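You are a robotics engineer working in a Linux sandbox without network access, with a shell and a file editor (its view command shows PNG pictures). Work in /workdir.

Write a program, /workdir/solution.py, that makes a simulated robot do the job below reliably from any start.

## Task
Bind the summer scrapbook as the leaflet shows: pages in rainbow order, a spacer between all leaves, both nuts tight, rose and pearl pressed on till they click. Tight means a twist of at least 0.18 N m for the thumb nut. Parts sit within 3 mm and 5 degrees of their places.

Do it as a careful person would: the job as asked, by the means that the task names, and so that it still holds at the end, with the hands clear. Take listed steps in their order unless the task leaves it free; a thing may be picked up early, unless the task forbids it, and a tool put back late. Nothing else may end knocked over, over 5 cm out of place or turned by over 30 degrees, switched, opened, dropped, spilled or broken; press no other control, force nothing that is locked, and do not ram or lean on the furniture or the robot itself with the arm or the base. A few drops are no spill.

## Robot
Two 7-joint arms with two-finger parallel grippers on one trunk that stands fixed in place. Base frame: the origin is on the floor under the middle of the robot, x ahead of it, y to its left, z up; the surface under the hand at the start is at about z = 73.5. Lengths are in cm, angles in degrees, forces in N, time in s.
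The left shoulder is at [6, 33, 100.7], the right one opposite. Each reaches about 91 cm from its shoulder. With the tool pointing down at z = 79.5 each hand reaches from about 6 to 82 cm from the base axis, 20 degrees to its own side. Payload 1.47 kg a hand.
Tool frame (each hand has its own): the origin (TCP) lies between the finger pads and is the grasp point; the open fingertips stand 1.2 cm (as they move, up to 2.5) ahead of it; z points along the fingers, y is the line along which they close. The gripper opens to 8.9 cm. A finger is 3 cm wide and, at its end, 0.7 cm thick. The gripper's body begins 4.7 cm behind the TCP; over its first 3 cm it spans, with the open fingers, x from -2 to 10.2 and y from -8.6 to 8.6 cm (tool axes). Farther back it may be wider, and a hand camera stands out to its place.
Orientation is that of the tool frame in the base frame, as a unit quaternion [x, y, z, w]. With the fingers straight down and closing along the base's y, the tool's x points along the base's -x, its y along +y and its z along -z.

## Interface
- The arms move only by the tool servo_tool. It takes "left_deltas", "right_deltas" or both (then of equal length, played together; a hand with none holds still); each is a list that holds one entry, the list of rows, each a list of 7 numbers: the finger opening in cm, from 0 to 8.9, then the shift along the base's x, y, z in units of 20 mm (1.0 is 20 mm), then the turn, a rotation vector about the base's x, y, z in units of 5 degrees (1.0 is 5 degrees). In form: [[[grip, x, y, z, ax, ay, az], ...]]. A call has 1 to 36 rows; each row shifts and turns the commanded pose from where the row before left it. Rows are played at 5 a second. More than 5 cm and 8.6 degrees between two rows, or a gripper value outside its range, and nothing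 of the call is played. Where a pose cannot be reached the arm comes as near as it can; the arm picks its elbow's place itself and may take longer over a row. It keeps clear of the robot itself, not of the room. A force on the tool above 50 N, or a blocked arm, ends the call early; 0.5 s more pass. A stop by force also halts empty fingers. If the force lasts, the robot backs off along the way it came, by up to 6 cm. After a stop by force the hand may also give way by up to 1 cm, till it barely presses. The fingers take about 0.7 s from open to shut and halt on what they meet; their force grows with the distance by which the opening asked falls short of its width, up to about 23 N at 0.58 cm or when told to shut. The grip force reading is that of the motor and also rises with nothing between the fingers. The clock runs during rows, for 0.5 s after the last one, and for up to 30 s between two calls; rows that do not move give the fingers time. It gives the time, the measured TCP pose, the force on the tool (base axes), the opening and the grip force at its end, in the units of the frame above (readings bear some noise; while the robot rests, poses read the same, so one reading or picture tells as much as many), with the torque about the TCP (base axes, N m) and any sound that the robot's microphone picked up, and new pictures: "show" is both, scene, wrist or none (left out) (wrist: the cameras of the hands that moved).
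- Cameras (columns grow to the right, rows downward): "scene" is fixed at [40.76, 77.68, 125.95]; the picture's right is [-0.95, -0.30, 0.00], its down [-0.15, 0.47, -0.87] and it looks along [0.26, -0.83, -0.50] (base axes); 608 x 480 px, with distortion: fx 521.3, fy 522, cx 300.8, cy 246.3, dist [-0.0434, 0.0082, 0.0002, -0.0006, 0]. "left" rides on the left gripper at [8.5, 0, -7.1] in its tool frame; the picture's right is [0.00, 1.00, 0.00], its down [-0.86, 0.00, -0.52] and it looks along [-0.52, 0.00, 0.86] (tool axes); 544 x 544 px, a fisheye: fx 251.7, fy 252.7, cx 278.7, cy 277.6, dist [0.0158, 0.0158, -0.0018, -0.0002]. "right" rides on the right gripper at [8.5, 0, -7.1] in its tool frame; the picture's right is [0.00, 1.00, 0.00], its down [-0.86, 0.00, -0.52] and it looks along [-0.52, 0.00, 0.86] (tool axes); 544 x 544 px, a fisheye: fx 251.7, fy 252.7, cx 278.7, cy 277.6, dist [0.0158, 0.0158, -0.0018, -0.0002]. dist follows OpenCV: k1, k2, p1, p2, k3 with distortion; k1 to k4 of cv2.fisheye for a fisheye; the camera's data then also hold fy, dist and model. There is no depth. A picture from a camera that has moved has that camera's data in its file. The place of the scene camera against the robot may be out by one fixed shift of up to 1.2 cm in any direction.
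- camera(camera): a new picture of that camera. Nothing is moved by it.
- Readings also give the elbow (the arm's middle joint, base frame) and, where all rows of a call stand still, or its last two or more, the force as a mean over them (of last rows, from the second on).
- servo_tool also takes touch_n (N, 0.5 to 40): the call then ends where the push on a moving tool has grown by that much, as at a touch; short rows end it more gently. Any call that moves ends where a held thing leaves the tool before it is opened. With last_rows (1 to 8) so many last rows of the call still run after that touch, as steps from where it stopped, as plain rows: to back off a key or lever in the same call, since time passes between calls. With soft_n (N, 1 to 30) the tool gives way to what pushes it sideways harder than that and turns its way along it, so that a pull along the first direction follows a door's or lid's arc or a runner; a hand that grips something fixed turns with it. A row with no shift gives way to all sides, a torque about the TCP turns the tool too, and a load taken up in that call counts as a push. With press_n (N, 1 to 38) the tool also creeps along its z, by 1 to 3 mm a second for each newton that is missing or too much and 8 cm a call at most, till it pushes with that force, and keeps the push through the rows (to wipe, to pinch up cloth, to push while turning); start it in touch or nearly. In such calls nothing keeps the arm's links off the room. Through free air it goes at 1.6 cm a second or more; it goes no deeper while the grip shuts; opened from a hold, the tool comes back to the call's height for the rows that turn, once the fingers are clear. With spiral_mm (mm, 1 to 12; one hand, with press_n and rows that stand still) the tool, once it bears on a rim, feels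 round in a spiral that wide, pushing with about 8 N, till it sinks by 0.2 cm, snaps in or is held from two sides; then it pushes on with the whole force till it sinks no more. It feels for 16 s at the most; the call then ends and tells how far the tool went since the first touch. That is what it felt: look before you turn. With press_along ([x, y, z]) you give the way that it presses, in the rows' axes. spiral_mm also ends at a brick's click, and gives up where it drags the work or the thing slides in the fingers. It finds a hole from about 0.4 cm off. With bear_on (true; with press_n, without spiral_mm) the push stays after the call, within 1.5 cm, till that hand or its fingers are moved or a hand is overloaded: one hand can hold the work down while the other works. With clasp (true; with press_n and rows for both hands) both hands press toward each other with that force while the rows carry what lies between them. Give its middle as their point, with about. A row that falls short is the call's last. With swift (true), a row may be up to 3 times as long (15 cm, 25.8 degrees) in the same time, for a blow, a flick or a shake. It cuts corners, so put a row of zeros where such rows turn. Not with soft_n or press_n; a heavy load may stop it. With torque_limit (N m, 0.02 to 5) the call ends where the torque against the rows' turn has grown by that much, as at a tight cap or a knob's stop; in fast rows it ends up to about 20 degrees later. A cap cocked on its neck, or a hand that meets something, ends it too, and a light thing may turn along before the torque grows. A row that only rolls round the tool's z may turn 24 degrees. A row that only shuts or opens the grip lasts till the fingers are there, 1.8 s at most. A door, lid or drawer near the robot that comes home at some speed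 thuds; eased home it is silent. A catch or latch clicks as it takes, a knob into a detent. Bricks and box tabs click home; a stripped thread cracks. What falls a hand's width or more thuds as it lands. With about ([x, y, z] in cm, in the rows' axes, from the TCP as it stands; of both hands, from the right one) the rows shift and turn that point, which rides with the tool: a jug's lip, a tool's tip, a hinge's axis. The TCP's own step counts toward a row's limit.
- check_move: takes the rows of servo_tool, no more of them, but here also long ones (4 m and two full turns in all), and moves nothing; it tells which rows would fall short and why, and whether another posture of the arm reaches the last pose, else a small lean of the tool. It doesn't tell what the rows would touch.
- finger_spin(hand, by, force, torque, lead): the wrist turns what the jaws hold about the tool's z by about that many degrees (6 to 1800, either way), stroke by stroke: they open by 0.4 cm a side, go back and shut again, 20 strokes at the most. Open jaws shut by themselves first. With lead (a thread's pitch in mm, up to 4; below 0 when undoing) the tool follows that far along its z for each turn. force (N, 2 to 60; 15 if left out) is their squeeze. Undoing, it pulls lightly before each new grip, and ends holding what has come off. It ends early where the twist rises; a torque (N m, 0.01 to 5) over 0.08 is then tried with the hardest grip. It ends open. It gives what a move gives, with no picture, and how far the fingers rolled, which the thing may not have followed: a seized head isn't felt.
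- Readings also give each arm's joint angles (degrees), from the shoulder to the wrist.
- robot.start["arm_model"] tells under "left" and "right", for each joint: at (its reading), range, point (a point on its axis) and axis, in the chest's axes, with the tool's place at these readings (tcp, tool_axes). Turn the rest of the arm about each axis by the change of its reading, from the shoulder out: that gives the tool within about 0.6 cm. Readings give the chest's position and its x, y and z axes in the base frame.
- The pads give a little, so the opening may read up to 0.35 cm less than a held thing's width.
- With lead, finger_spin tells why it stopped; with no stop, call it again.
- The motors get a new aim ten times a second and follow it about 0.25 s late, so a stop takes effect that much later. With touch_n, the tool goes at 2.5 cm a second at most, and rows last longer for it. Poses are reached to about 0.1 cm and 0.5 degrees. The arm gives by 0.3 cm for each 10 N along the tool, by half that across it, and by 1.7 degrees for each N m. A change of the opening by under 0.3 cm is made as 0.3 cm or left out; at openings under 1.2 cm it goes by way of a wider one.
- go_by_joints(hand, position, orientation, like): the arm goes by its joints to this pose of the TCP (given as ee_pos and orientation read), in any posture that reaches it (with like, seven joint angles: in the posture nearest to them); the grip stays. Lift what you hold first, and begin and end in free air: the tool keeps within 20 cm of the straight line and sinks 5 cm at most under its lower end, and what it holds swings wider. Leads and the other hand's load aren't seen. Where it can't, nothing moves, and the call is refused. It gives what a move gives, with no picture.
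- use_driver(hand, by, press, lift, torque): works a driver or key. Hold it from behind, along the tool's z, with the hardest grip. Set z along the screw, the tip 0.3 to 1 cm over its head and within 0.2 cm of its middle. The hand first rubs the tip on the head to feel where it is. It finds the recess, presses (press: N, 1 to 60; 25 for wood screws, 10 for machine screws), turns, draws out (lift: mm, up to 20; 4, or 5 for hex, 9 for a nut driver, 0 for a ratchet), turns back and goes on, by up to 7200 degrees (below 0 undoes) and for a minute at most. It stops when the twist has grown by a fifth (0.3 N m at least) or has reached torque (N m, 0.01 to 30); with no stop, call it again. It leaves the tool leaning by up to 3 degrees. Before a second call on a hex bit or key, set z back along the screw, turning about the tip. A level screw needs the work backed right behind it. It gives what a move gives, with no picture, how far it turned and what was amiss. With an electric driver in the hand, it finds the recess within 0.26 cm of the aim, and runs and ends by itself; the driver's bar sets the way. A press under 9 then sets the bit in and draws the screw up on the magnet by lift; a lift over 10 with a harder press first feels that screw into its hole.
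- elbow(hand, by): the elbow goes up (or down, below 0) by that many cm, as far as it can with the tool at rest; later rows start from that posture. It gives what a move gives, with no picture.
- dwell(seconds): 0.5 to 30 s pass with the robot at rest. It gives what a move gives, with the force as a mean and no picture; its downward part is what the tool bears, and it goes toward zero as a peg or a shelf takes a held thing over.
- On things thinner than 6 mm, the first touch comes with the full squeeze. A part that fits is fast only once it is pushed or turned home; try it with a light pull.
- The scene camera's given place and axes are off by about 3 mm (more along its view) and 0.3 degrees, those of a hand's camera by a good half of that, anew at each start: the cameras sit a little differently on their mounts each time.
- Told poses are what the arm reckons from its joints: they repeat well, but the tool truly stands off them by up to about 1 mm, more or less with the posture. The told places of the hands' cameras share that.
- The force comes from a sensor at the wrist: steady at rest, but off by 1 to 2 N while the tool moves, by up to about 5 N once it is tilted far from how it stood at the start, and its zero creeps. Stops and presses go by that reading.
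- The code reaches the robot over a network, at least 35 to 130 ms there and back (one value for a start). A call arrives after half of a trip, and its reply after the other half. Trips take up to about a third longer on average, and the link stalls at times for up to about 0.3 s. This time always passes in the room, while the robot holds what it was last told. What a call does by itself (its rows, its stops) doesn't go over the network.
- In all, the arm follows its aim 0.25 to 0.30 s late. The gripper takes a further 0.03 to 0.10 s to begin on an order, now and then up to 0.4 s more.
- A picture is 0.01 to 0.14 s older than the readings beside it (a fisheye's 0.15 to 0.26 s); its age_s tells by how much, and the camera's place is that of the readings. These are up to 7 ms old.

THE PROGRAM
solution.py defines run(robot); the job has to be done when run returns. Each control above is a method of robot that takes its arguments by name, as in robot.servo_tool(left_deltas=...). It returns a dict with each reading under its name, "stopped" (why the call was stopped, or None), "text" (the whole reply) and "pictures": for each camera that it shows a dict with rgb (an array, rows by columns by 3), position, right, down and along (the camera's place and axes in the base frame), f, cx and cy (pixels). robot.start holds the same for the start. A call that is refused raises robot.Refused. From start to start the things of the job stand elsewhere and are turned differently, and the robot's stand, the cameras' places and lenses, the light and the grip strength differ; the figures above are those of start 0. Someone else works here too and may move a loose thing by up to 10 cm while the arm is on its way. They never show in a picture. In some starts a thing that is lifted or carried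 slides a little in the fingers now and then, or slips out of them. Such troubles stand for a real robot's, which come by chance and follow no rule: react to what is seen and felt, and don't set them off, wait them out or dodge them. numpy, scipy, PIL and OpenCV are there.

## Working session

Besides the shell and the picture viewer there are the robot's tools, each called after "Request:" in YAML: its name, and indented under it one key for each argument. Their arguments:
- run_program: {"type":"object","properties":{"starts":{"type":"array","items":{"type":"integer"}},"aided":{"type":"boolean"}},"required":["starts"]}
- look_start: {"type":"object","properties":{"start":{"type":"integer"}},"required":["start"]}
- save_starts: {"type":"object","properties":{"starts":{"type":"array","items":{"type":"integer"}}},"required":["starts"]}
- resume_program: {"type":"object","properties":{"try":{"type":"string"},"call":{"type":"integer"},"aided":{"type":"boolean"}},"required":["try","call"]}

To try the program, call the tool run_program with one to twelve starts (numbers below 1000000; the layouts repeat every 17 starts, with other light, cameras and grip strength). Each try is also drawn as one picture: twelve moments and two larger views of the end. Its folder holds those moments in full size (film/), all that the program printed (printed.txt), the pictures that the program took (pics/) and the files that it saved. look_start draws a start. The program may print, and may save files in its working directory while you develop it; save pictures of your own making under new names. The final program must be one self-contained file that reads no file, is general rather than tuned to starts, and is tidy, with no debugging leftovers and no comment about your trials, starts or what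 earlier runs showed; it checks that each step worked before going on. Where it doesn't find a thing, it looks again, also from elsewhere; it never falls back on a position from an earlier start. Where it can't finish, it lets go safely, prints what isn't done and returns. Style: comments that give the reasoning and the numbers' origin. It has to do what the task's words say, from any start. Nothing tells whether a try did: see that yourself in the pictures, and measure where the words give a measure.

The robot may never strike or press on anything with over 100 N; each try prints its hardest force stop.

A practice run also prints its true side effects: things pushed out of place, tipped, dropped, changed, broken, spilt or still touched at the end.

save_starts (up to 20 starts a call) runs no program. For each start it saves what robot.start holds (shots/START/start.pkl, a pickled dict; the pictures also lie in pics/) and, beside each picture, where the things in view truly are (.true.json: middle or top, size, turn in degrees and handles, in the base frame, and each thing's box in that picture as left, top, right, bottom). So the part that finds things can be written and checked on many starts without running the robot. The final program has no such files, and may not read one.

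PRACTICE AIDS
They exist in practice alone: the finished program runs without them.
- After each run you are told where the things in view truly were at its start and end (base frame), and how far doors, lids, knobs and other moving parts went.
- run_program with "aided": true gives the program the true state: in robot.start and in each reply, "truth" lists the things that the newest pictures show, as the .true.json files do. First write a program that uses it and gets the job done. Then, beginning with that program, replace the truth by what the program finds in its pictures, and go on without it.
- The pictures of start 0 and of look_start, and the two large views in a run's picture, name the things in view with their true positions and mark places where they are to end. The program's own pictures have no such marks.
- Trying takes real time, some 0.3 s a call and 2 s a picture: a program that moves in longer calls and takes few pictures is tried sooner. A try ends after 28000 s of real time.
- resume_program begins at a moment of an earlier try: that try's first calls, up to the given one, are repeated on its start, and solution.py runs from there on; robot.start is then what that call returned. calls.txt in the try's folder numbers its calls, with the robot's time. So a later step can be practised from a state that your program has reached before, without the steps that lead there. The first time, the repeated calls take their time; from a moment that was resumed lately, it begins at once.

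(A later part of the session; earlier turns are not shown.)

```bash
cd /workdir/dev && cat src/30_vision.py src/40_arm.py
```

```text
# ---------------------------------------------------------------------------
# Seeing: a template search finds a part, a fit of its edges gives its pose.
# ---------------------------------------------------------------------------

def tint_of(rgb):
    level = np.log(rgb + 4.0)
    return np.stack([level[..., 0] - level[..., 1], level[..., 2] - level[..., 1], level.mean(-1)], -1)


def sample(image, pixels):
    """The image at pixel positions given as an array of shape (rows, columns, 2)."""
    pixels = pixels.astype(np.float32)
    return cv2.remap(image, pixels[..., 0], pixels[..., 1], cv2.INTER_LINEAR)


class View:
    """A picture of a hand camera. `mount` corrects the camera's told place."""

    def __init__(self, picture, tool, gap, mount, grey=None):
        self.lens = picture
        axes = np.array([picture["right"], picture["down"], picture["along"]], float).T
        self.told = pose(picture["position"], Rotation.from_matrix(axes).as_matrix())
        self.camera, self.tool = self.told @ mount, tool
        self.rgb = cv2.GaussianBlur(np.asarray(picture["rgb"], np.float32), (0, 0), 0.6)
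        self.clear = self._clear_pixels(gap)
        self.grey = self._mat_tint(grey)

    def _clear_pixels(self, gap):
        """1 where the picture shows neither the lens's rim nor the gripper."""
        clear = np.zeros(self.rgb.shape[:2], np.uint8)
        cv2.circle(clear, (int(self.lens["cx"]), int(self.lens["cy"])), int(1.1 * self.lens["f"]), 1, -1)
        for box in gripper_boxes(gap):
            pixels = self.project(apply(self.tool, box_points(*box, 2.0)))
            cv2.fillConvexPoly(clear, cv2.convexHull(pixels.astype(np.int32)), 0)
        return clear.astype(np.float32)

    def _mat_tint(self, grey):
        """The mat's tint. A camera keeps its colour cast from picture to picture, but not its exposure."""
        x, y, _ = self.tool[:3, 3]
        pixels = self.project(box_points((x - 16, x + 16), (y - 16, y + 16), (MAT_Z, MAT_Z), 0.25))[:, None]
        tints = tint_of(sample(self.rgb, pixels))[self.shows(pixels)]
        if grey is None:
            # The mat has the commonest tint under the hand among those that a cast can explain.
            steps = np.linspace(-0.2, 0.2, 41)
            counts = np.histogram2d(tints[:, 0], tints[:, 1], [steps, steps])[0]
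            grey = steps[list(np.unravel_index(cv2.GaussianBlur(counts, (0, 0), 2).argmax(), counts.shape))] + 0.005
        near = np.linalg.norm(tints[:, :2] - grey, axis=1) < 0.04
        # With no mat in sight, the wood stands in for it; it is about a third lighter.
        return np.append(grey, np.median(tints[near, 2]) if near.mean() > 0.05 else np.median(tints[:, 2]) - 0.3)

    def from_tool(self):
        """The same picture with the tool's frame as the world, to measure a held thing."""
        view = copy.copy(self)
        view.camera, view.tool = inverse(self.tool) @ self.camera, np.eye(4)
        return view

    def project(self, points, camera=None):
        x, y, z = np.moveaxis(apply(inverse(self.camera if camera is None else camera), points), -1, 0)
        off_axis = np.hypot(x, y) + 1e-9
        angle = np.minimum(np.arctan2(off_axis, z), 1.7)
        k, square = self.lens["dist"], angle ** 2
        scale = angle * (1 + square * (k[0] + square * (k[1] + square * (k[2] + square * k[3])))) / off_axis
        return np.stack([self.lens["cx"] + self.lens["f"] * x * scale,
                         self.lens["cy"] + self.lens["fy"] * y * scale], -1)

    def tints(self, pixels):
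        return tint_of(sample(self.rgb, pixels)) - self.grey

    def shows(self, pixels):
        return sample(self.clear, pixels) > 0.99


class Edges:
    """Where a shape's edges lie in a view, each sought up to `reach` cm from where `frame` puts it."""

    STEP = 0.5  # pixels between the samples across an edge

    def __init__(self, view, shape, frame, reach):
        eye = apply(inverse(frame), view.camera[:3, 3])
        span = max(2.5, reach * view.lens["f"] / norm(eye - shape.middle))
        # A block's white border has a second edge 3 mm inside, so it serves only for the fine fit.
        found = [self._seek(view, frame, span, *outline) for outline in shape.outlines(eye)
                 if len(outline[0]) and (reach < 0.13 or outline[-1] != "white")]
        self.view, self.rim = view, np.repeat(np.arange(len(found)), [len(f[0]) for f in found])
        self.points, self.pixels, self.normals, self.weights, self.seen = (np.concatenate(f) for f in zip(*found))

    def _seek(self, view, frame, span, points, tangents, outward, wall, paint):
        pixels = view.project(apply(frame, points))
        along = unit(view.project(apply(frame, points + 0.02 * tangents)) - pixels)
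        normals = np.stack([along[:, 1], -along[:, 0]], 1)
        normals *= np.sign(np.sum(normals * (view.project(apply(frame, points + 0.02 * outward)) - pixels), 1))[:, None]
        count = int(span / self.STEP) + 4
        offsets = np.arange(-count, count + 1) * self.STEP
        lines = pixels[:, None] + offsets[None, :, None] * normals[:, None]
        colour = sum(sample(view.rgb, lines + k * along[:, None]) for k in (-1, 0, 1)) / 3
        # The pages are patterned in their own colour at two thirds of its strength.
        tints = tint_of(colour) - view.grey
        like = np.maximum(likeness(tints, paint), likeness(1.5 * tints, paint))
        slope = np.linalg.norm(colour[:, 4:] - colour[:, :-4], axis=2) / np.exp(view.grey[2])
        before, here, after = slope[:, 1:-3], slope[:, 2:-2], slope[:, 3:-1]
        inside, outside = like[:, :-8], like[:, 8:]
        offsets = offsets[4:-4]
        # The true edge is a peak of the slope with the part's paint on its inner side only.
        merit = (np.sqrt(here) * (0.15 + inside) * np.clip(0.5 + inside - outside, 0.3, 1)
                 * np.exp(-0.7 * (offsets / span) ** 2) * ((here >= before) & (here > after) & (here > 0.06)))
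        rows, best = np.arange(len(points)), merit.argmax(1)
        a, b, c = before[rows, best], here[rows, best], after[rows, best]
        place = offsets[best] + self.STEP * np.clip(0.5 * (a - c) / np.minimum(a - 2 * b + c, -1e-9), -1, 1)
        # A wall that shows beside an edge blurs into it, so such an edge counts for less.
        blur = abs(np.sum((view.project(apply(frame, points - wall[:, None] * UP)) - pixels) * normals, 1))
        seen = view.shows(lines[:, [count - 4, count + 4]]).all(1)
        pixels = pixels + place[:, None] * normals
        usable = seen & (merit[rows, best] > 0) & view.shows(pixels[:, None])[:, 0]
        return points, pixels, normals, usable * np.minimum(1, b / 0.2) / (1 + np.minimum(blur, 2.5)), seen

    def misses(self, frame, camera=None):
        """By how many pixels each found edge lies outside the shape's."""
        return np.sum((self.pixels - self.view.project(apply(frame, self.points), camera)) * self.normals, 1)


def solve(misses, weights, start, spreads, width):
    """Robust Gauss-Newton. Misses far over `width` pixels are outliers; `spreads` is how far
    each unknown is expected to lie from zero."""
    x = np.array(start, float)
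    for _ in range(3):
        miss = misses(x)
        slopes = np.stack([(misses(x + step) - miss) / 1e-3 for step in 1e-3 * np.eye(len(x))], 1)
        trust = weights ** 2 / (1 + (miss / width) ** 2) ** 2
        x -= np.linalg.solve(slopes.T @ (slopes * trust[:, None]) + np.diag(spreads ** -2.0),
                             slopes.T @ (trust * miss) + x / spreads ** 2)
    return x


class Sighting:
    """A shape's pose fitted to its edges in some views, starting from `frame`. `spreads` says how
    far it may shift (x, y, z) and turn (about x, y, z); `reach` how far off the guess may be."""

    def __init__(self, shape, frame, views, spreads, reach=0.6):
        centre = pose(shape.middle)

        def moved(x):
            return nudged(frame @ centre, x) @ inverse(centre)

        # The seventh unknown is how many pixels blur and glare have grown the shape all round.
        x, spreads = np.zeros(7), np.append(spreads, 0.15)
        for share, width in ((1, 8), (0.7, 4), (0.4, 2), (0.2, 1.2), (0.1, 1)):
            edges = [Edges(view, shape, moved(x), share * reach) for view in views]
            weights = np.concatenate([e.weights for e in edges])

            def misses(x):
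                return np.concatenate([e.misses(moved(x)) for e in edges]) - x[6]

            x = solve(misses, weights, x, spreads, width)
        seen, rim = np.concatenate([e.seen for e in edges]), np.concatenate([e.rim for e in edges])
        fits = (weights > 0) & (abs(misses(x)) < 1.3)
        self.shape, self.frame = shape, moved(x)
        self.in_view = seen.mean()
        self.support = fits.sum() / max(seen.sum(), 1)
        self.weakest = min((fits[seen & (rim == i)].mean() for i in set(rim) if seen[rim == i].mean() > 0.5), default=0)

    @property
    def middle(self):
        return apply(self.frame, self.shape.middle)


def paint_share(paint, points, view):
    """How many of the points show that paint, 0 to 1."""
    pixels = view.project(points)[:, None]
    shown = view.shows(pixels)
    return float(likeness(view.tints(pixels), paint)[shown].mean()) if shown.any() else 0.0


def recognise(shape, guess, view):
    """The sighting of a part that lies about at `guess`, or None if it is not there."""
    sighting = Sighting(shape, guess, [view], shape.spreads)
    inside, outside = (paint_share(shape.paint, apply(sighting.frame, p), view) for p in (shape.face, shape.halo))
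    sighting.merit = sighting.support * (inside - outside)
    if sighting.in_view > 0.5 and sighting.support > 0.6 and sighting.weakest > 0.4 and sighting.merit > 0.22:
        return sighting
    return None


def is_mat(tints):
    return (np.linalg.norm(tints[..., :2], axis=-1) < 0.07) & (tints[..., 2] < 0.28)


class TopView:
    """A view laid flat on the level plane at height z; rows run along x, columns along y."""

    def __init__(self, view, centre, half, z, cell=0.2):
        self.cell, self.z, self.corner = cell, z, np.asarray(centre[:2]) - half
        steps = np.arange(int(2 * half / cell) + 1) * cell
        x, y = np.meshgrid(self.corner[0] + steps, self.corner[1] + steps, indexing="ij")
        self.points = np.stack([x, y, np.full_like(x, z)], -1)
        pixels = view.project(self.points)
        self.rgb, self.shown = sample(view.rgb, pixels), view.shows(pixels)
        self.tints = tint_of(self.rgb) - view.grey
        self.rgb = self.rgb / np.float32(np.exp(view.grey[2]))

    def edge_field(self):
        """Each edge's direction as a doubled angle, so that light to dark equals dark to light."""
        gx, gy = (cv2.Sobel(self.rgb, cv2.CV_32F, *order) / 8 for order in ((0, 1), (1, 0)))
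        field = np.stack([(gx * gx - gy * gy).sum(2), (2 * gx * gy).sum(2)], -1)
        field /= (gx * gx + gy * gy).sum(2)[..., None] + 0.1 ** 2
        inner = cv2.erode(self.shown.astype(np.uint8), np.ones((3, 3), np.uint8))
        return cv2.GaussianBlur(field * inner[..., None], (0, 0), 0.8)


def likely_poses(shape, view, centre, half, z, count):
    """Level poses, with the middle at height z near `centre`, whose paint and outline suit the view."""
    top = TopView(view, centre, half + shape.radius + 0.4, z)
    like = (likeness(top.tints, shape.paint) * top.shown).astype(np.float32)
    if (like > 0.4).sum() < len(shape.face):
        return []
    layers = [like, *np.moveaxis(top.edge_field(), -1, 0).copy()]
    rims = list(shape.outlines(shape.middle + 100 * UP))
    rim, outward = (np.vstack([r[i] for r in rims]) for i in (0, 2))
    size = int(shape.radius / top.cell) + 4

    def stamp(points, values, axes):
        cells = np.rint((points - shape.middle) @ axes.T / top.cell).astype(int) + size
        kernel = np.zeros((2 * size + 1,) * 2, np.float32)
        np.add.at(kernel, (cells[:, 0], cells[:, 1]), values / len(points))
        return kernel

    scores = []
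    for yaw in shape.yaws:
        axes = turn(UP * yaw)
        nx, ny, _ = (outward @ axes.T).T
        kernels = (stamp(shape.face, 1.0, axes) - stamp(shape.halo, 0.6, axes),
                   stamp(rim, nx * nx - ny * ny, axes), stamp(rim, 2 * nx * ny, axes))
        paint, *lines = (cv2.filter2D(layer, -1, kernel, borderType=cv2.BORDER_CONSTANT)
                         for layer, kernel in zip(layers, kernels))
        scores.append(np.maximum(paint, 0) * (0.15 + np.maximum(sum(lines), 0)))
    score, which = np.max(scores, 0), np.argmax(scores, 0)
    score[(abs(top.points[..., :2] - centre[:2]) > half).any(-1)] = 0
    poses = []
    while len(poses) < count and score.max() > 0.05:
        cell = np.unravel_index(score.argmax(), score.shape)
        frame = pose(top.points[cell], turn(UP * shape.yaws[which[cell]])) @ pose(-shape.middle)
        poses.append(frame)
        x, y, _ = np.moveaxis(apply(inverse(frame), top.points), -1, 0)
        score[(abs(x) < shape.xs[1] + 0.4) & (y > shape.ys[0] - 0.4) & (y < shape.ys[1] + 0.4)] = 0
    return poses


def camera_mount(sightings, views):
    """The correction of a camera's told place under which all views agree on where the parts lie."""
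    x = np.zeros(7 + 6 * len(sightings))
    # The mount is said to be off by about 2 mm and 0.2 degrees.
    spreads = np.array([0.2] * 6 + [0.15] + [2, 2, 2, 5, 5, 5] * len(sightings))

    def frames(x):
        return [nudged(s.frame, step) for s, step in zip(sightings, x[7:].reshape(-1, 6))]

    for reach, width in ((0.6, 8), (0.4, 4), (0.25, 2), (0.1, 1), (0.1, 1)):
        for view in views:
            view.camera = view.told @ nudged(np.eye(4), x)
        edges = [[Edges(view, s.shape, frame, reach) for view in views] for s, frame in zip(sightings, frames(x))]

        def misses(x):
            mount = nudged(np.eye(4), x)
            return np.concatenate([e.misses(frame, e.view.told @ mount)
                                   for row, frame in zip(edges, frames(x)) for e in row]) - x[6]

        x = solve(misses, np.concatenate([e.weights for row in edges for e in row]), x, spreads, width)
    return nudged(np.eye(4), x)


# ---------------------------------------------------------------------------
# Moving one arm.
# ---------------------------------------------------------------------------

class Setback(Exception):
    """A step went wrong in a way that another attempt may put right."""


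def path(start, end, step):
    """Poses from start to end, at most `step` cm and 8 degrees apart. The heading never passes
    through 180 degrees, where the wrist's last joint has its stop."""
    first, change = attitude(start), attitude(end) - attitude(start)
    shift = end[:3, 3] - start[:3, 3]
    count = int(np.ceil(max(norm(shift) / step, norm(change) / 7.5, 1) - 1e-6))
    poses = []
    for share in np.arange(1, count + 1) / count:
        x, y, heading = first + share * change
        poses.append(pose(start[:3, 3] + share * shift, turn([x, y, 0]) @ facing(heading)))
    return poses


class Arm:
    """Rows add to the pose last commanded, so the arm keeps that pose as its `aim`."""

    def __init__(self, robot, side):
        self.robot, self.side, self.reply = robot, side, robot.start
        self.sign = 1 if side == "left" else -1
        self.shoulder = np.add(robot.start["chest position"], robot.start["arm_model"][side]["point"][0])
        self.home = pose([40, 52 * self.sign, TABLE_Z + 26], facing(0))
        self.aim, self.opening = self.tool, min(self.gap, WIDEST)
        self.mount, self.grey, self.parked, self.clicks = np.eye(4), None, False, 0

    @property
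    def tool(self):
        return pose(self.reading("ee_pos"), Rotation.from_quat(self.reading("orientation")).as_matrix())

    @property
    def gap(self):
        return self.reading("finger_gap")

    @property
    def force(self):
        return np.array(self.reading("wrist_force"))

    def reading(self, name):
        return self.reply[f"{self.side}_{name}"]

    def bearing(self, point):
        return float(np.degrees(np.arctan2(point[1] - self.shoulder[1], point[0] - self.shoulder[0])))

    def spare_reach(self, tool):
        """How much farther the arm could stretch. From the arm's model: the wrist lies 24.7 cm
        behind the TCP and 7.6 cm beside the tool's axis, at most 64.9 cm from the shoulder."""
        stretch = tool[:3, 3] - 24.7 * tool[:3, 2] - self.shoulder
        along = stretch @ tool[:3, 2]
        return 64.9 - np.hypot(along, norm(stretch - along * tool[:3, 2]) - 7.6)

    def wrist_turn(self, tool):
        """How far the wrist's last joint is from the middle of its range."""
        return abs(yaw_of(tool) - self.bearing(tool[:3, 3]))

    def call(self, control, **arguments):
        """A control that leaves the tool wherever it ends."""
        self.reply = getattr(self.robot, control)(hand=self.side, **arguments)
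        self.aim = self.tool

    def park(self):
        """Out of the other arm's way, and in the posture that has every joint near mid-range."""
        self.call("go_by_joints", position=self.home[:3, 3].tolist(), like=[0, 0, 0, 120, 0, 60, 0],
                  orientation=Rotation.from_matrix(self.home[:3, :3]).as_quat().tolist())
        self.parked = True

    def follow(self, poses, **options):
        """Plays one row for each pose. Gives the reason if the robot stopped early."""
        self.parked = False
        for first in range(0, len(poses), 36):
            rows = []
            for target in poses[first:first + 36]:
                # The robot rounds each row to 0.01 cm and degrees; left to it, that would add up.
                step = np.round(difference(self.aim, target), 2)
                rows.append([float(self.opening), *(step / [2, 2, 2, 5, 5, 5]).tolist()])
                self.aim = nudged(self.aim, step)
            self.reply = self.robot.servo_tool(**{self.side + "_deltas": [rows]}, **options)
            self.clicks += any(sound in str(self.reply.get("heard")) for sound in ("snap", "click"))
            if self.reply["stopped"] or "press_n" in options or norm(self.tool[:3, 3] - self.aim[:3, 3]) > 0.5:
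                self.aim = self.tool
            if self.reply["stopped"]:
                return self.reply["stopped"]
        return None

    def way(self, targets, step):
        return [p for start, end in zip([self.aim, *targets], targets) for p in path(start, end, step)]

    def move(self, *targets, step=3.0):
        """Through free air. The two still rows let the arm settle before a picture is taken."""
        # After a hard press the first move falls short, so what is missing is made up.
        for goals in (targets, targets[-1:]):
            stopped = self.follow(self.way(goals, step) + [goals[-1]] * 2)
            if stopped:
                raise Setback(f"the {self.side} hand was stopped: {stopped}")
            if norm(self.tool[:3, 3] - goals[-1][:3, 3]) < 0.5:
                break
        # Part of the miss is chance and part is a lasting offset, which this takes out by degrees.
        self.aim = nudged(self.aim, 0.5 * difference(self.aim, self.tool))

    def feel(self, target, step=0.1):
        """Toward the target until the tool touches something; 3 N lies just over the sensor's noise."""
        stopped = self.follow(self.way([target], step), touch_n=3)
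        if stopped and "left the tool" in stopped:
            raise Setback(f"the part slipped out of the {self.side} hand")
        return bool(stopped)

    def grip(self, opening):
        self.opening = float(np.clip(opening, 0, WIDEST))
        self.follow([self.aim] * 2)

    def look(self):
        picture = self.robot.camera(camera=self.side)["pictures"][self.side]
        view = View(picture, self.tool, self.gap, self.mount, self.grey)
        self.grey = view.grey[:2]
        return view
```

```bash
cd /workdir/dev && cat src/50_bench.py src/60_hold.py
```

```text
# ---------------------------------------------------------------------------
# The bench: where things lie, and how to get a hand over them.
# ---------------------------------------------------------------------------

# Fingertips travel at this height: 2.5 cm over the posts, the tallest thing on the mat.
TRAVEL_Z = MAT_Z + BACK.thickness + POST_HEIGHT + 2.5
CAMERA_PLACE = (8.5, 0, -7.1)  # in the tool's frame, as given


def raised(tool):
    """The same pose at travelling height."""
    return at_height(tool, TRAVEL_Z + 2.5)


def above(tool):
    """The same pose, no lower than at travelling height."""
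    return max(tool, raised(tool), key=lambda frame: frame[2, 3])


class Bench:
    """Both arms, and what they know of the parts and of the book."""

    def __init__(self, robot):
        self.arms = [Arm(robot, "left"), Arm(robot, "right")]
        self.overview, self.leads, self.last_held = [], {}, {}
        self.hold = None
        self.book, self.filled = None, []  # the back cover's frame; the seats that have their parts

    @property
    def height(self):
        """Of the stack on the back cover."""
        return sum(seat.shape.thickness for seat in self.filled if isinstance(seat.shape, Flat))

    @property
    def clicks(self):
        return sum(arm.clicks for arm in self.arms)

    def go_over(self, arm, tool, step=4.5):
        """Up, then across. Only one arm at a time is over the mat."""
        for other in self.arms:
            if other is not arm:
                self.send_home(other)
        lifts = [raised(arm.aim)] if arm.aim[2, 3] < raised(arm.aim)[2, 3] - 0.3 else []
        arm.move(*lifts, tool, step=step)

    def send_home(self, arm):
        if not arm.parked:
            arm.move(above(arm.aim), arm.home, step=4.5)
            arm.park()

    def nearest_arm(self, point):
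        return min(self.arms, key=lambda arm: norm(arm.shoulder - point))

    def arm_for(self, point):
        """The arm that is over the mat already, or else the nearer one."""
        return next((arm for arm in self.arms if not arm.parked), self.nearest_arm(point))

    def survey(self, shift=(0, 0)):
        """Pictures from 30 cm up, in a row along the mat, which has the book near its middle."""
        middle = 0.0 if self.book is None else apply(self.book, BACK.middle)[1]
        self.overview, self.leads = [], {}
        for y in middle + shift[1] + np.array([13, 38, -13, -38]):
            station = np.array([62 + shift[0], y, TABLE_Z + 24])
            arm = self.nearest_arm(station)
            arm.opening = WIDEST
            self.go_over(arm, self.within_reach(arm, pose(station, facing(0))))
            self.overview.append(arm.look())

    @staticmethod
    def within_reach(arm, tool):
        while arm.spare_reach(tool) < 1:
            tool = shifted(tool, 0.5 * unit((arm.shoulder - tool[:3, 3]) * [1, 1, 0]))
        return tool

    def in_book(self, sighting):
        """Whether this is one of the parts that are bound already."""
        if self.book is None or sighting.shape is BACK:
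            return False
        x, y, z = apply(inverse(self.book), sighting.frame[:3, 3])
        if sighting.shape is NUT:
            return np.hypot(abs(x) - POST_SPAN / 2, y) < 1.5
        return np.hypot(x, y) < 0.6 and z < self.height + 0.15

    def spot(self, shape, view, centre, half, levels=(1.0,)):
        """The loose parts of a kind in a view, tried at these heights over the mat."""
        found = []
        for level in levels:
            for guess in likely_poses(shape, view, centre, half, MAT_Z + level, 2 if shape.block else 6):
                sighting = recognise(shape, guess, view)
                if sighting and not self.in_book(sighting):
                    found.append(sighting)
        return found

    def lead(self, shape):
        """Where the overview shows such a part; it looks anew, also from elsewhere, if nowhere."""
        for shift in (None, (0, 0), (-8, -12), (4, 12)):
            if shift:
                self.survey(shift)
            if shape not in self.leads:
                self.leads[shape] = self.read_overview(shape, (1.0, 0.0, 2.5, 4.0, 5.5) if shift else (1.0,))
            if self.leads[shape]:
                return self.leads[shape][0]
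        raise Setback(f"no {shape.name} is to be seen")

    def read_overview(self, shape, levels):
        found = [s for view in self.overview for s in self.spot(shape, view, view.camera[:3, 3] - [3, 0, 0], 23, levels)]
        leads = []
        # Look-alikes, such as the rails under the pages, reach less than half of a real part's merit.
        for sighting in sorted(found, key=lambda s: -s.merit):
            if all(apart(sighting.frame, s.frame) > 1.5 and sighting.merit > 0.55 * s.merit for s in leads):
                leads.append(sighting)
        if shape in (SPACER, NUT):
            # One that got lost on the way is fetched before the others, as it may lie on the book.
            start = self.last_held.get(shape, self.arms[0].home[:3, 3])
            leads.sort(key=lambda s: norm(s.middle - start))
        return leads

    def look_down(self, arm, point):
        """A picture from straight over a point, as nearly as the arm's reach allows."""
        axes = facing(np.clip(arm.bearing(point), -30, 30))
        arm.opening = WIDEST
        self.go_over(arm, self.within_reach(arm, raised(pose(point - axes @ CAMERA_PLACE, axes))))
        return arm.look()

    def inspect(self, arm, lead):
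        """A close look at a part. If somebody has moved it, it lies within 10 cm."""
        for _ in range(3):
            view = self.look_down(arm, lead.middle)
            sighting = recognise(lead.shape, lead.frame, view)
            if sighting and not self.in_book(sighting):
                return sighting, view
            nearby = self.spot(lead.shape, view, lead.middle, 12, (1.0, 0.0))
            if not nearby:
                break
            lead = min(nearby, key=lambda s: norm(s.middle - lead.middle))
        raise Setback(f"the {lead.shape.name} is not where it was seen")

    def calibrate(self, arm):
        """Finds how the camera really sits, by viewing the nearest pages with the hand turned and leaned."""
        pages = [self.lead(page) for page in PAGES]
        anchor = min(pages, key=lambda s: norm(s.middle - arm.shoulder * [1, 0.6, 1])).middle
        views = []
        for heading, lean in ((-100, 0), (0, 0), (0, 30), (100, 25), (100, 0)):
            self.go_over(arm, shifted(raised(pose(anchor, facing(heading, lean))), 2 * UP))
            views.append(arm.look())
        arm.mount = camera_mount([s for s in pages if norm(s.middle - anchor) < 18], views)

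    def get_ready(self):
        for arm in self.arms:
            arm.park()
        self.survey()
        for arm in self.arms[::-1]:
            self.calibrate(arm)
        back = self.lead(BACK)
        self.book = levelled(self.inspect(self.nearest_arm(back.middle), back)[0].frame)


# ---------------------------------------------------------------------------
# Holding a part: which arm takes it, and how.
# ---------------------------------------------------------------------------

PLAY = 1.1     # the jaws open this much wider than a part; the strips lie only 2 cm apart
SQUEEZE = 0.8  # and are asked to shut this far past its width, which gives their full force


def awkwardness(bench, arm, tool, gap):
    """What a pose of the tool costs, counted like degrees of lean; infinite where it cannot be had."""
    spare = min(arm.spare_reach(tool), arm.spare_reach(raised(tool)))
    if spare < 0.35 or arm.wrist_turn(tool) > 150 or abs(yaw_of(tool)) > 168:
        return np.inf
    # Near full stretch the arm grows clumsy.
    cost = 4 * max(0.0, 1.2 - spare) + arm.wrist_turn(tool) / 60
    in_book = inverse(bench.book) @ tool
    book = np.vstack([box_points(BACK.xs, BACK.ys, (bench.height - 0.6,) * 2, 1.0)]
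                     + [box_points((x, x), (0, 0), (0, POST_HEIGHT), 0.7) for x in (-3.3, -2.7, 2.7, 3.3)])
    book = apply(inverse(in_book), book)
    for box in np.array(gripper_boxes(gap)[1:] + WRIST_BOXES):
        cost += 30 * ((book > box[:, 0]) & (book < box[:, 1])).all(1).any()
    # The leaflet stands 2 cm or more behind the mat and leans back by 30 degrees.
    wrist = apply(in_book, np.vstack([box_points(*box, 20) for box in WRIST_BOXES]))
    return cost + 8 * max(0.0, (wrist[:, 0] - MAT_EDGE - 2 - 0.5 * wrist[:, 2]).max())


def mat_share(sighting, view):
    """How much of the ground round a part is mat. A round part that leans on the mat's edge has
    about 0.4, one that stands beside it 0.27 at most, and one that stands on it over 0.5."""
    return is_mat(view.tints(view.project(apply(sighting.frame, sighting.shape.halo))[:, None])).mean()


def clutter(view, tool, width, on_mat):
    """How much of the ground under the open fingers is not what the part itself stands on."""
    tip = finger_reach(width)
    soles = np.vstack([box_points((-1.7, 1.7), (side * (width / 2 + 0.4), side * (width / 2 + 1.6)), (tip, tip), 0.4)
                       for side in (-1, 1)])
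    return np.mean(is_mat(view.tints(view.project(apply(tool, soles))[:, None])) != on_mat)


class Hold:
    """A way to hold a part: `held` is the part's pose in the tool's frame. `source` and `goal`
    are where the part comes from and where this hold can put it."""

    def __init__(self, arm, shape, spot, heading, width, lean, slide):
        self.arm, self.shape, self.spot, self.width, self.lean = arm, shape, spot, width, lean
        self.source, self.goal, self.measured = None, None, False
        axes = facing(heading, lean)
        tips = spot + slide * facing(heading)[:, 0] + UP * FINGER_HALF_WIDTH * abs(np.sin(np.radians(lean)))
        self.held = inverse(pose(tips - finger_reach(width) * axes[:, 2], axes))
        # Held along its length, a leaf's block best resists a push at the holes.
        self.cost = abs(lean) + 2 * abs(slide) + (8 if shape.block and heading % 180 else 0)

    @property
    def firm(self):
        """Whether the part keeps the jaws apart; the pads give by 0.35 cm at most."""
        return abs(self.arm.gap - self.width) < 0.45

    def tool_for(self, frame):
        return frame @ inverse(self.held)


def choose_hold(bench, sighting, goals, view=None):
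    """The cheapest hold. The tool leans only where the arm is too short for an upright one."""
    shape, holds = sighting.shape, []
    for arm, way, slide in itertools.product(bench.arms, shape.holds, shape.slides):
        for lean in range(-27, 28, 3):
            hold = Hold(arm, shape, *way, lean, slide)
            if arm.spare_reach(hold.tool_for(sighting.frame)) > 0:
                holds.append(hold)
    best = None
    for hold in sorted(holds, key=lambda h: h.cost):
        if best and hold.cost >= best.cost:
            break
        tool = hold.tool_for(sighting.frame)
        hold.cost += awkwardness(bench, hold.arm, tool, hold.width + PLAY)
        if view and isinstance(shape, Round):
            hold.cost += 40 * clutter(view, tool, hold.width, mat_share(sighting, view) > 0.27)
        if hold.cost >= (best.cost if best else np.inf):
            continue
        costs = [awkwardness(bench, hold.arm, hold.tool_for(goal), hold.width + PLAY) for goal in goals]
        hold.goal, hold.cost = goals[np.argmin(costs)], hold.cost + min(costs)
        if hold.cost < (best.cost if best else np.inf):
            best = hold
    if best is None:
        raise Setback(f"the {shape.name} lies out of reach")
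    return best


def at_rest(sighting, view):
    """The part's pose, rid of what is likelier an error of the fit: a tilt of under 3 degrees, or
    for a round part, whose height shows only in its size, a height just off the ground's."""
    frame = levelled(sighting.frame) if tilt_of(sighting.frame) < 3 else sighting.frame
    drop = (MAT_Z if mat_share(sighting, view) > 0.27 else TABLE_Z) - frame[2, 3]
    if isinstance(sighting.shape, Round) and drop > -1.2:
        ray = sighting.middle - view.camera[:3, 3]
        return shifted(frame, ray * drop / ray[2])
    return frame


def pick_up(bench, shape, goals):
    """Takes a loose part of this kind and lifts it to travelling height."""
    lead = bench.lead(shape)
    bench.leads[shape].remove(lead)
    sighting, view = bench.inspect(choose_hold(bench, lead, goals).arm, lead)
    sighting.frame = at_rest(sighting, view)
    hold = choose_hold(bench, sighting, goals, view)
    arm, tool = hold.arm, hold.tool_for(sighting.frame)
    clear = (np.ptp(shape.zs) + 0.6) * sighting.frame[:3, 2]
    arm.opening = min(hold.width + PLAY, WIDEST)
    bench.go_over(arm, above(shifted(tool, clear)))
    if arm.feel(shifted(tool, clear), step=0.5):
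        raise Setback(f"something is in the way over the {shape.name}")

    # A last look from just over the part, which somebody may have moved meanwhile.
    last = arm.look()
    check = Sighting(shape, sighting.frame, [last], shape.spreads)
    if check.support < 0.55 or norm(check.middle - sighting.middle) > 0.8:
        bench.leads[shape].insert(0, sighting)
        raise Setback(f"the {shape.name} has moved")
    hold.source = sighting.frame
    if isinstance(shape, Flat):
        hold.source = at_rest(Sighting(shape, sighting.frame, [view, last], shape.spreads, 0.4), view)
    tool = hold.tool_for(hold.source)
    arm.follow(arm.way([shifted(tool, clear), tool], 0.15), touch_n=3)
    if arm.tool[2, 3] > tool[2, 3] + 0.4:
        raise Setback(f"the fingers do not get down beside the {shape.name}")
    bench.hold = hold
    arm.grip(hold.width - SQUEEZE)
    if not hold.firm:
        raise Setback(f"the fingers missed the {shape.name}")
    hold.held = inverse(arm.tool) @ hold.source
    hold.held[1, 3] -= apply(hold.held, hold.spot)[1]  # the jaws have centred it
    arm.move(shifted(arm.aim, 0.5 * UP), shifted(arm.aim, 2 * UP), raised(hold.tool_for(levelled(hold.source))))
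    if isinstance(shape, Round) and 0.2 < mat_share(sighting, view) < 0.6:
        set_down(bench, pose(free_spot(view, sighting.middle, arm), hold.source[:3, :3]))
        raise Setback(f"the {shape.name} may have leaned on the mat's edge and was stood upright")


def free_spot(view, point, arm):
    """A bare place on the mat, with room for the fingers, a little nearer to the arm than `point`."""
    top = TopView(view, point, 14, MAT_Z)
    bare = cv2.medianBlur((is_mat(top.tints) & top.shown).astype(np.uint8), 3)
    room = cv2.distanceTransform(np.pad(bare, 1), cv2.DIST_L2, 3)[1:-1, 1:-1] * top.cell
    wish = point + 5 * unit(arm.shoulder - point)
    score = np.minimum(room, 3.7) - 0.05 * np.linalg.norm(top.points - wish, axis=-1)
    return top.points.reshape(-1, 3)[score.argmax()]


def remeasure(hold, view):
    """Follows a part that has slid between the pads. They keep it square to their closing line."""
    if not hold.firm:
        raise Setback(f"the {hold.shape.name} slipped out of the fingers")
    # Mostly it has not moved; a wider search has to fit clearly better to be believed.
    refine = 0.25 if isinstance(hold.shape, Flat) and not hold.measured else 0.002
    best = None
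    for spread, swing, reach in ((refine, 0.2, 0.25), (0.3, 1, 0.3), (0.6, 5, 0.6), (1.2, 15, 1.2)):
        spreads = (spread, min(spread, 0.2), spread, min(spread, 0.3), swing, min(spread, 0.3))
        sighting = Sighting(hold.shape, hold.held, [view.from_tool()], spreads, reach)
        if best is None or sighting.support > best.support + 0.1:
            best = sighting
    if best.support < 0.5:
        raise Setback(f"the {hold.shape.name} does not show in the fingers")
    hold.held, hold.measured = best.frame, True


def release(bench):
    """Opens only a little, for the parts on the cover stand close together."""
    hold, bench.hold = bench.hold, None
    hold.arm.grip(hold.width + 0.6)
    bench.last_held[hold.shape] = apply(hold.arm.tool @ hold.held, hold.shape.middle)
    hold.arm.move(shifted(hold.arm.aim, UP), above(shifted(hold.arm.aim, UP)))


def set_down(bench, frame):
    """Lowers the held part at `frame` until it touches, and lets go."""
    arm, tool = bench.hold.arm, bench.hold.tool_for(frame)
    bench.go_over(arm, raised(tool), step=3)
    if not arm.feel(shifted(tool, 1.2 * UP), step=0.4):
        arm.feel(shifted(tool, -2 * UP))
    release(bench)


def let_go(bench):
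    """After a setback: what the hand still carries goes back to where it came from."""
    if bench.hold and bench.hold.firm and bench.hold.source is not None:
        with contextlib.suppress(Setback):
            set_down(bench, bench.hold.source)
    if bench.hold:
        release(bench)
```

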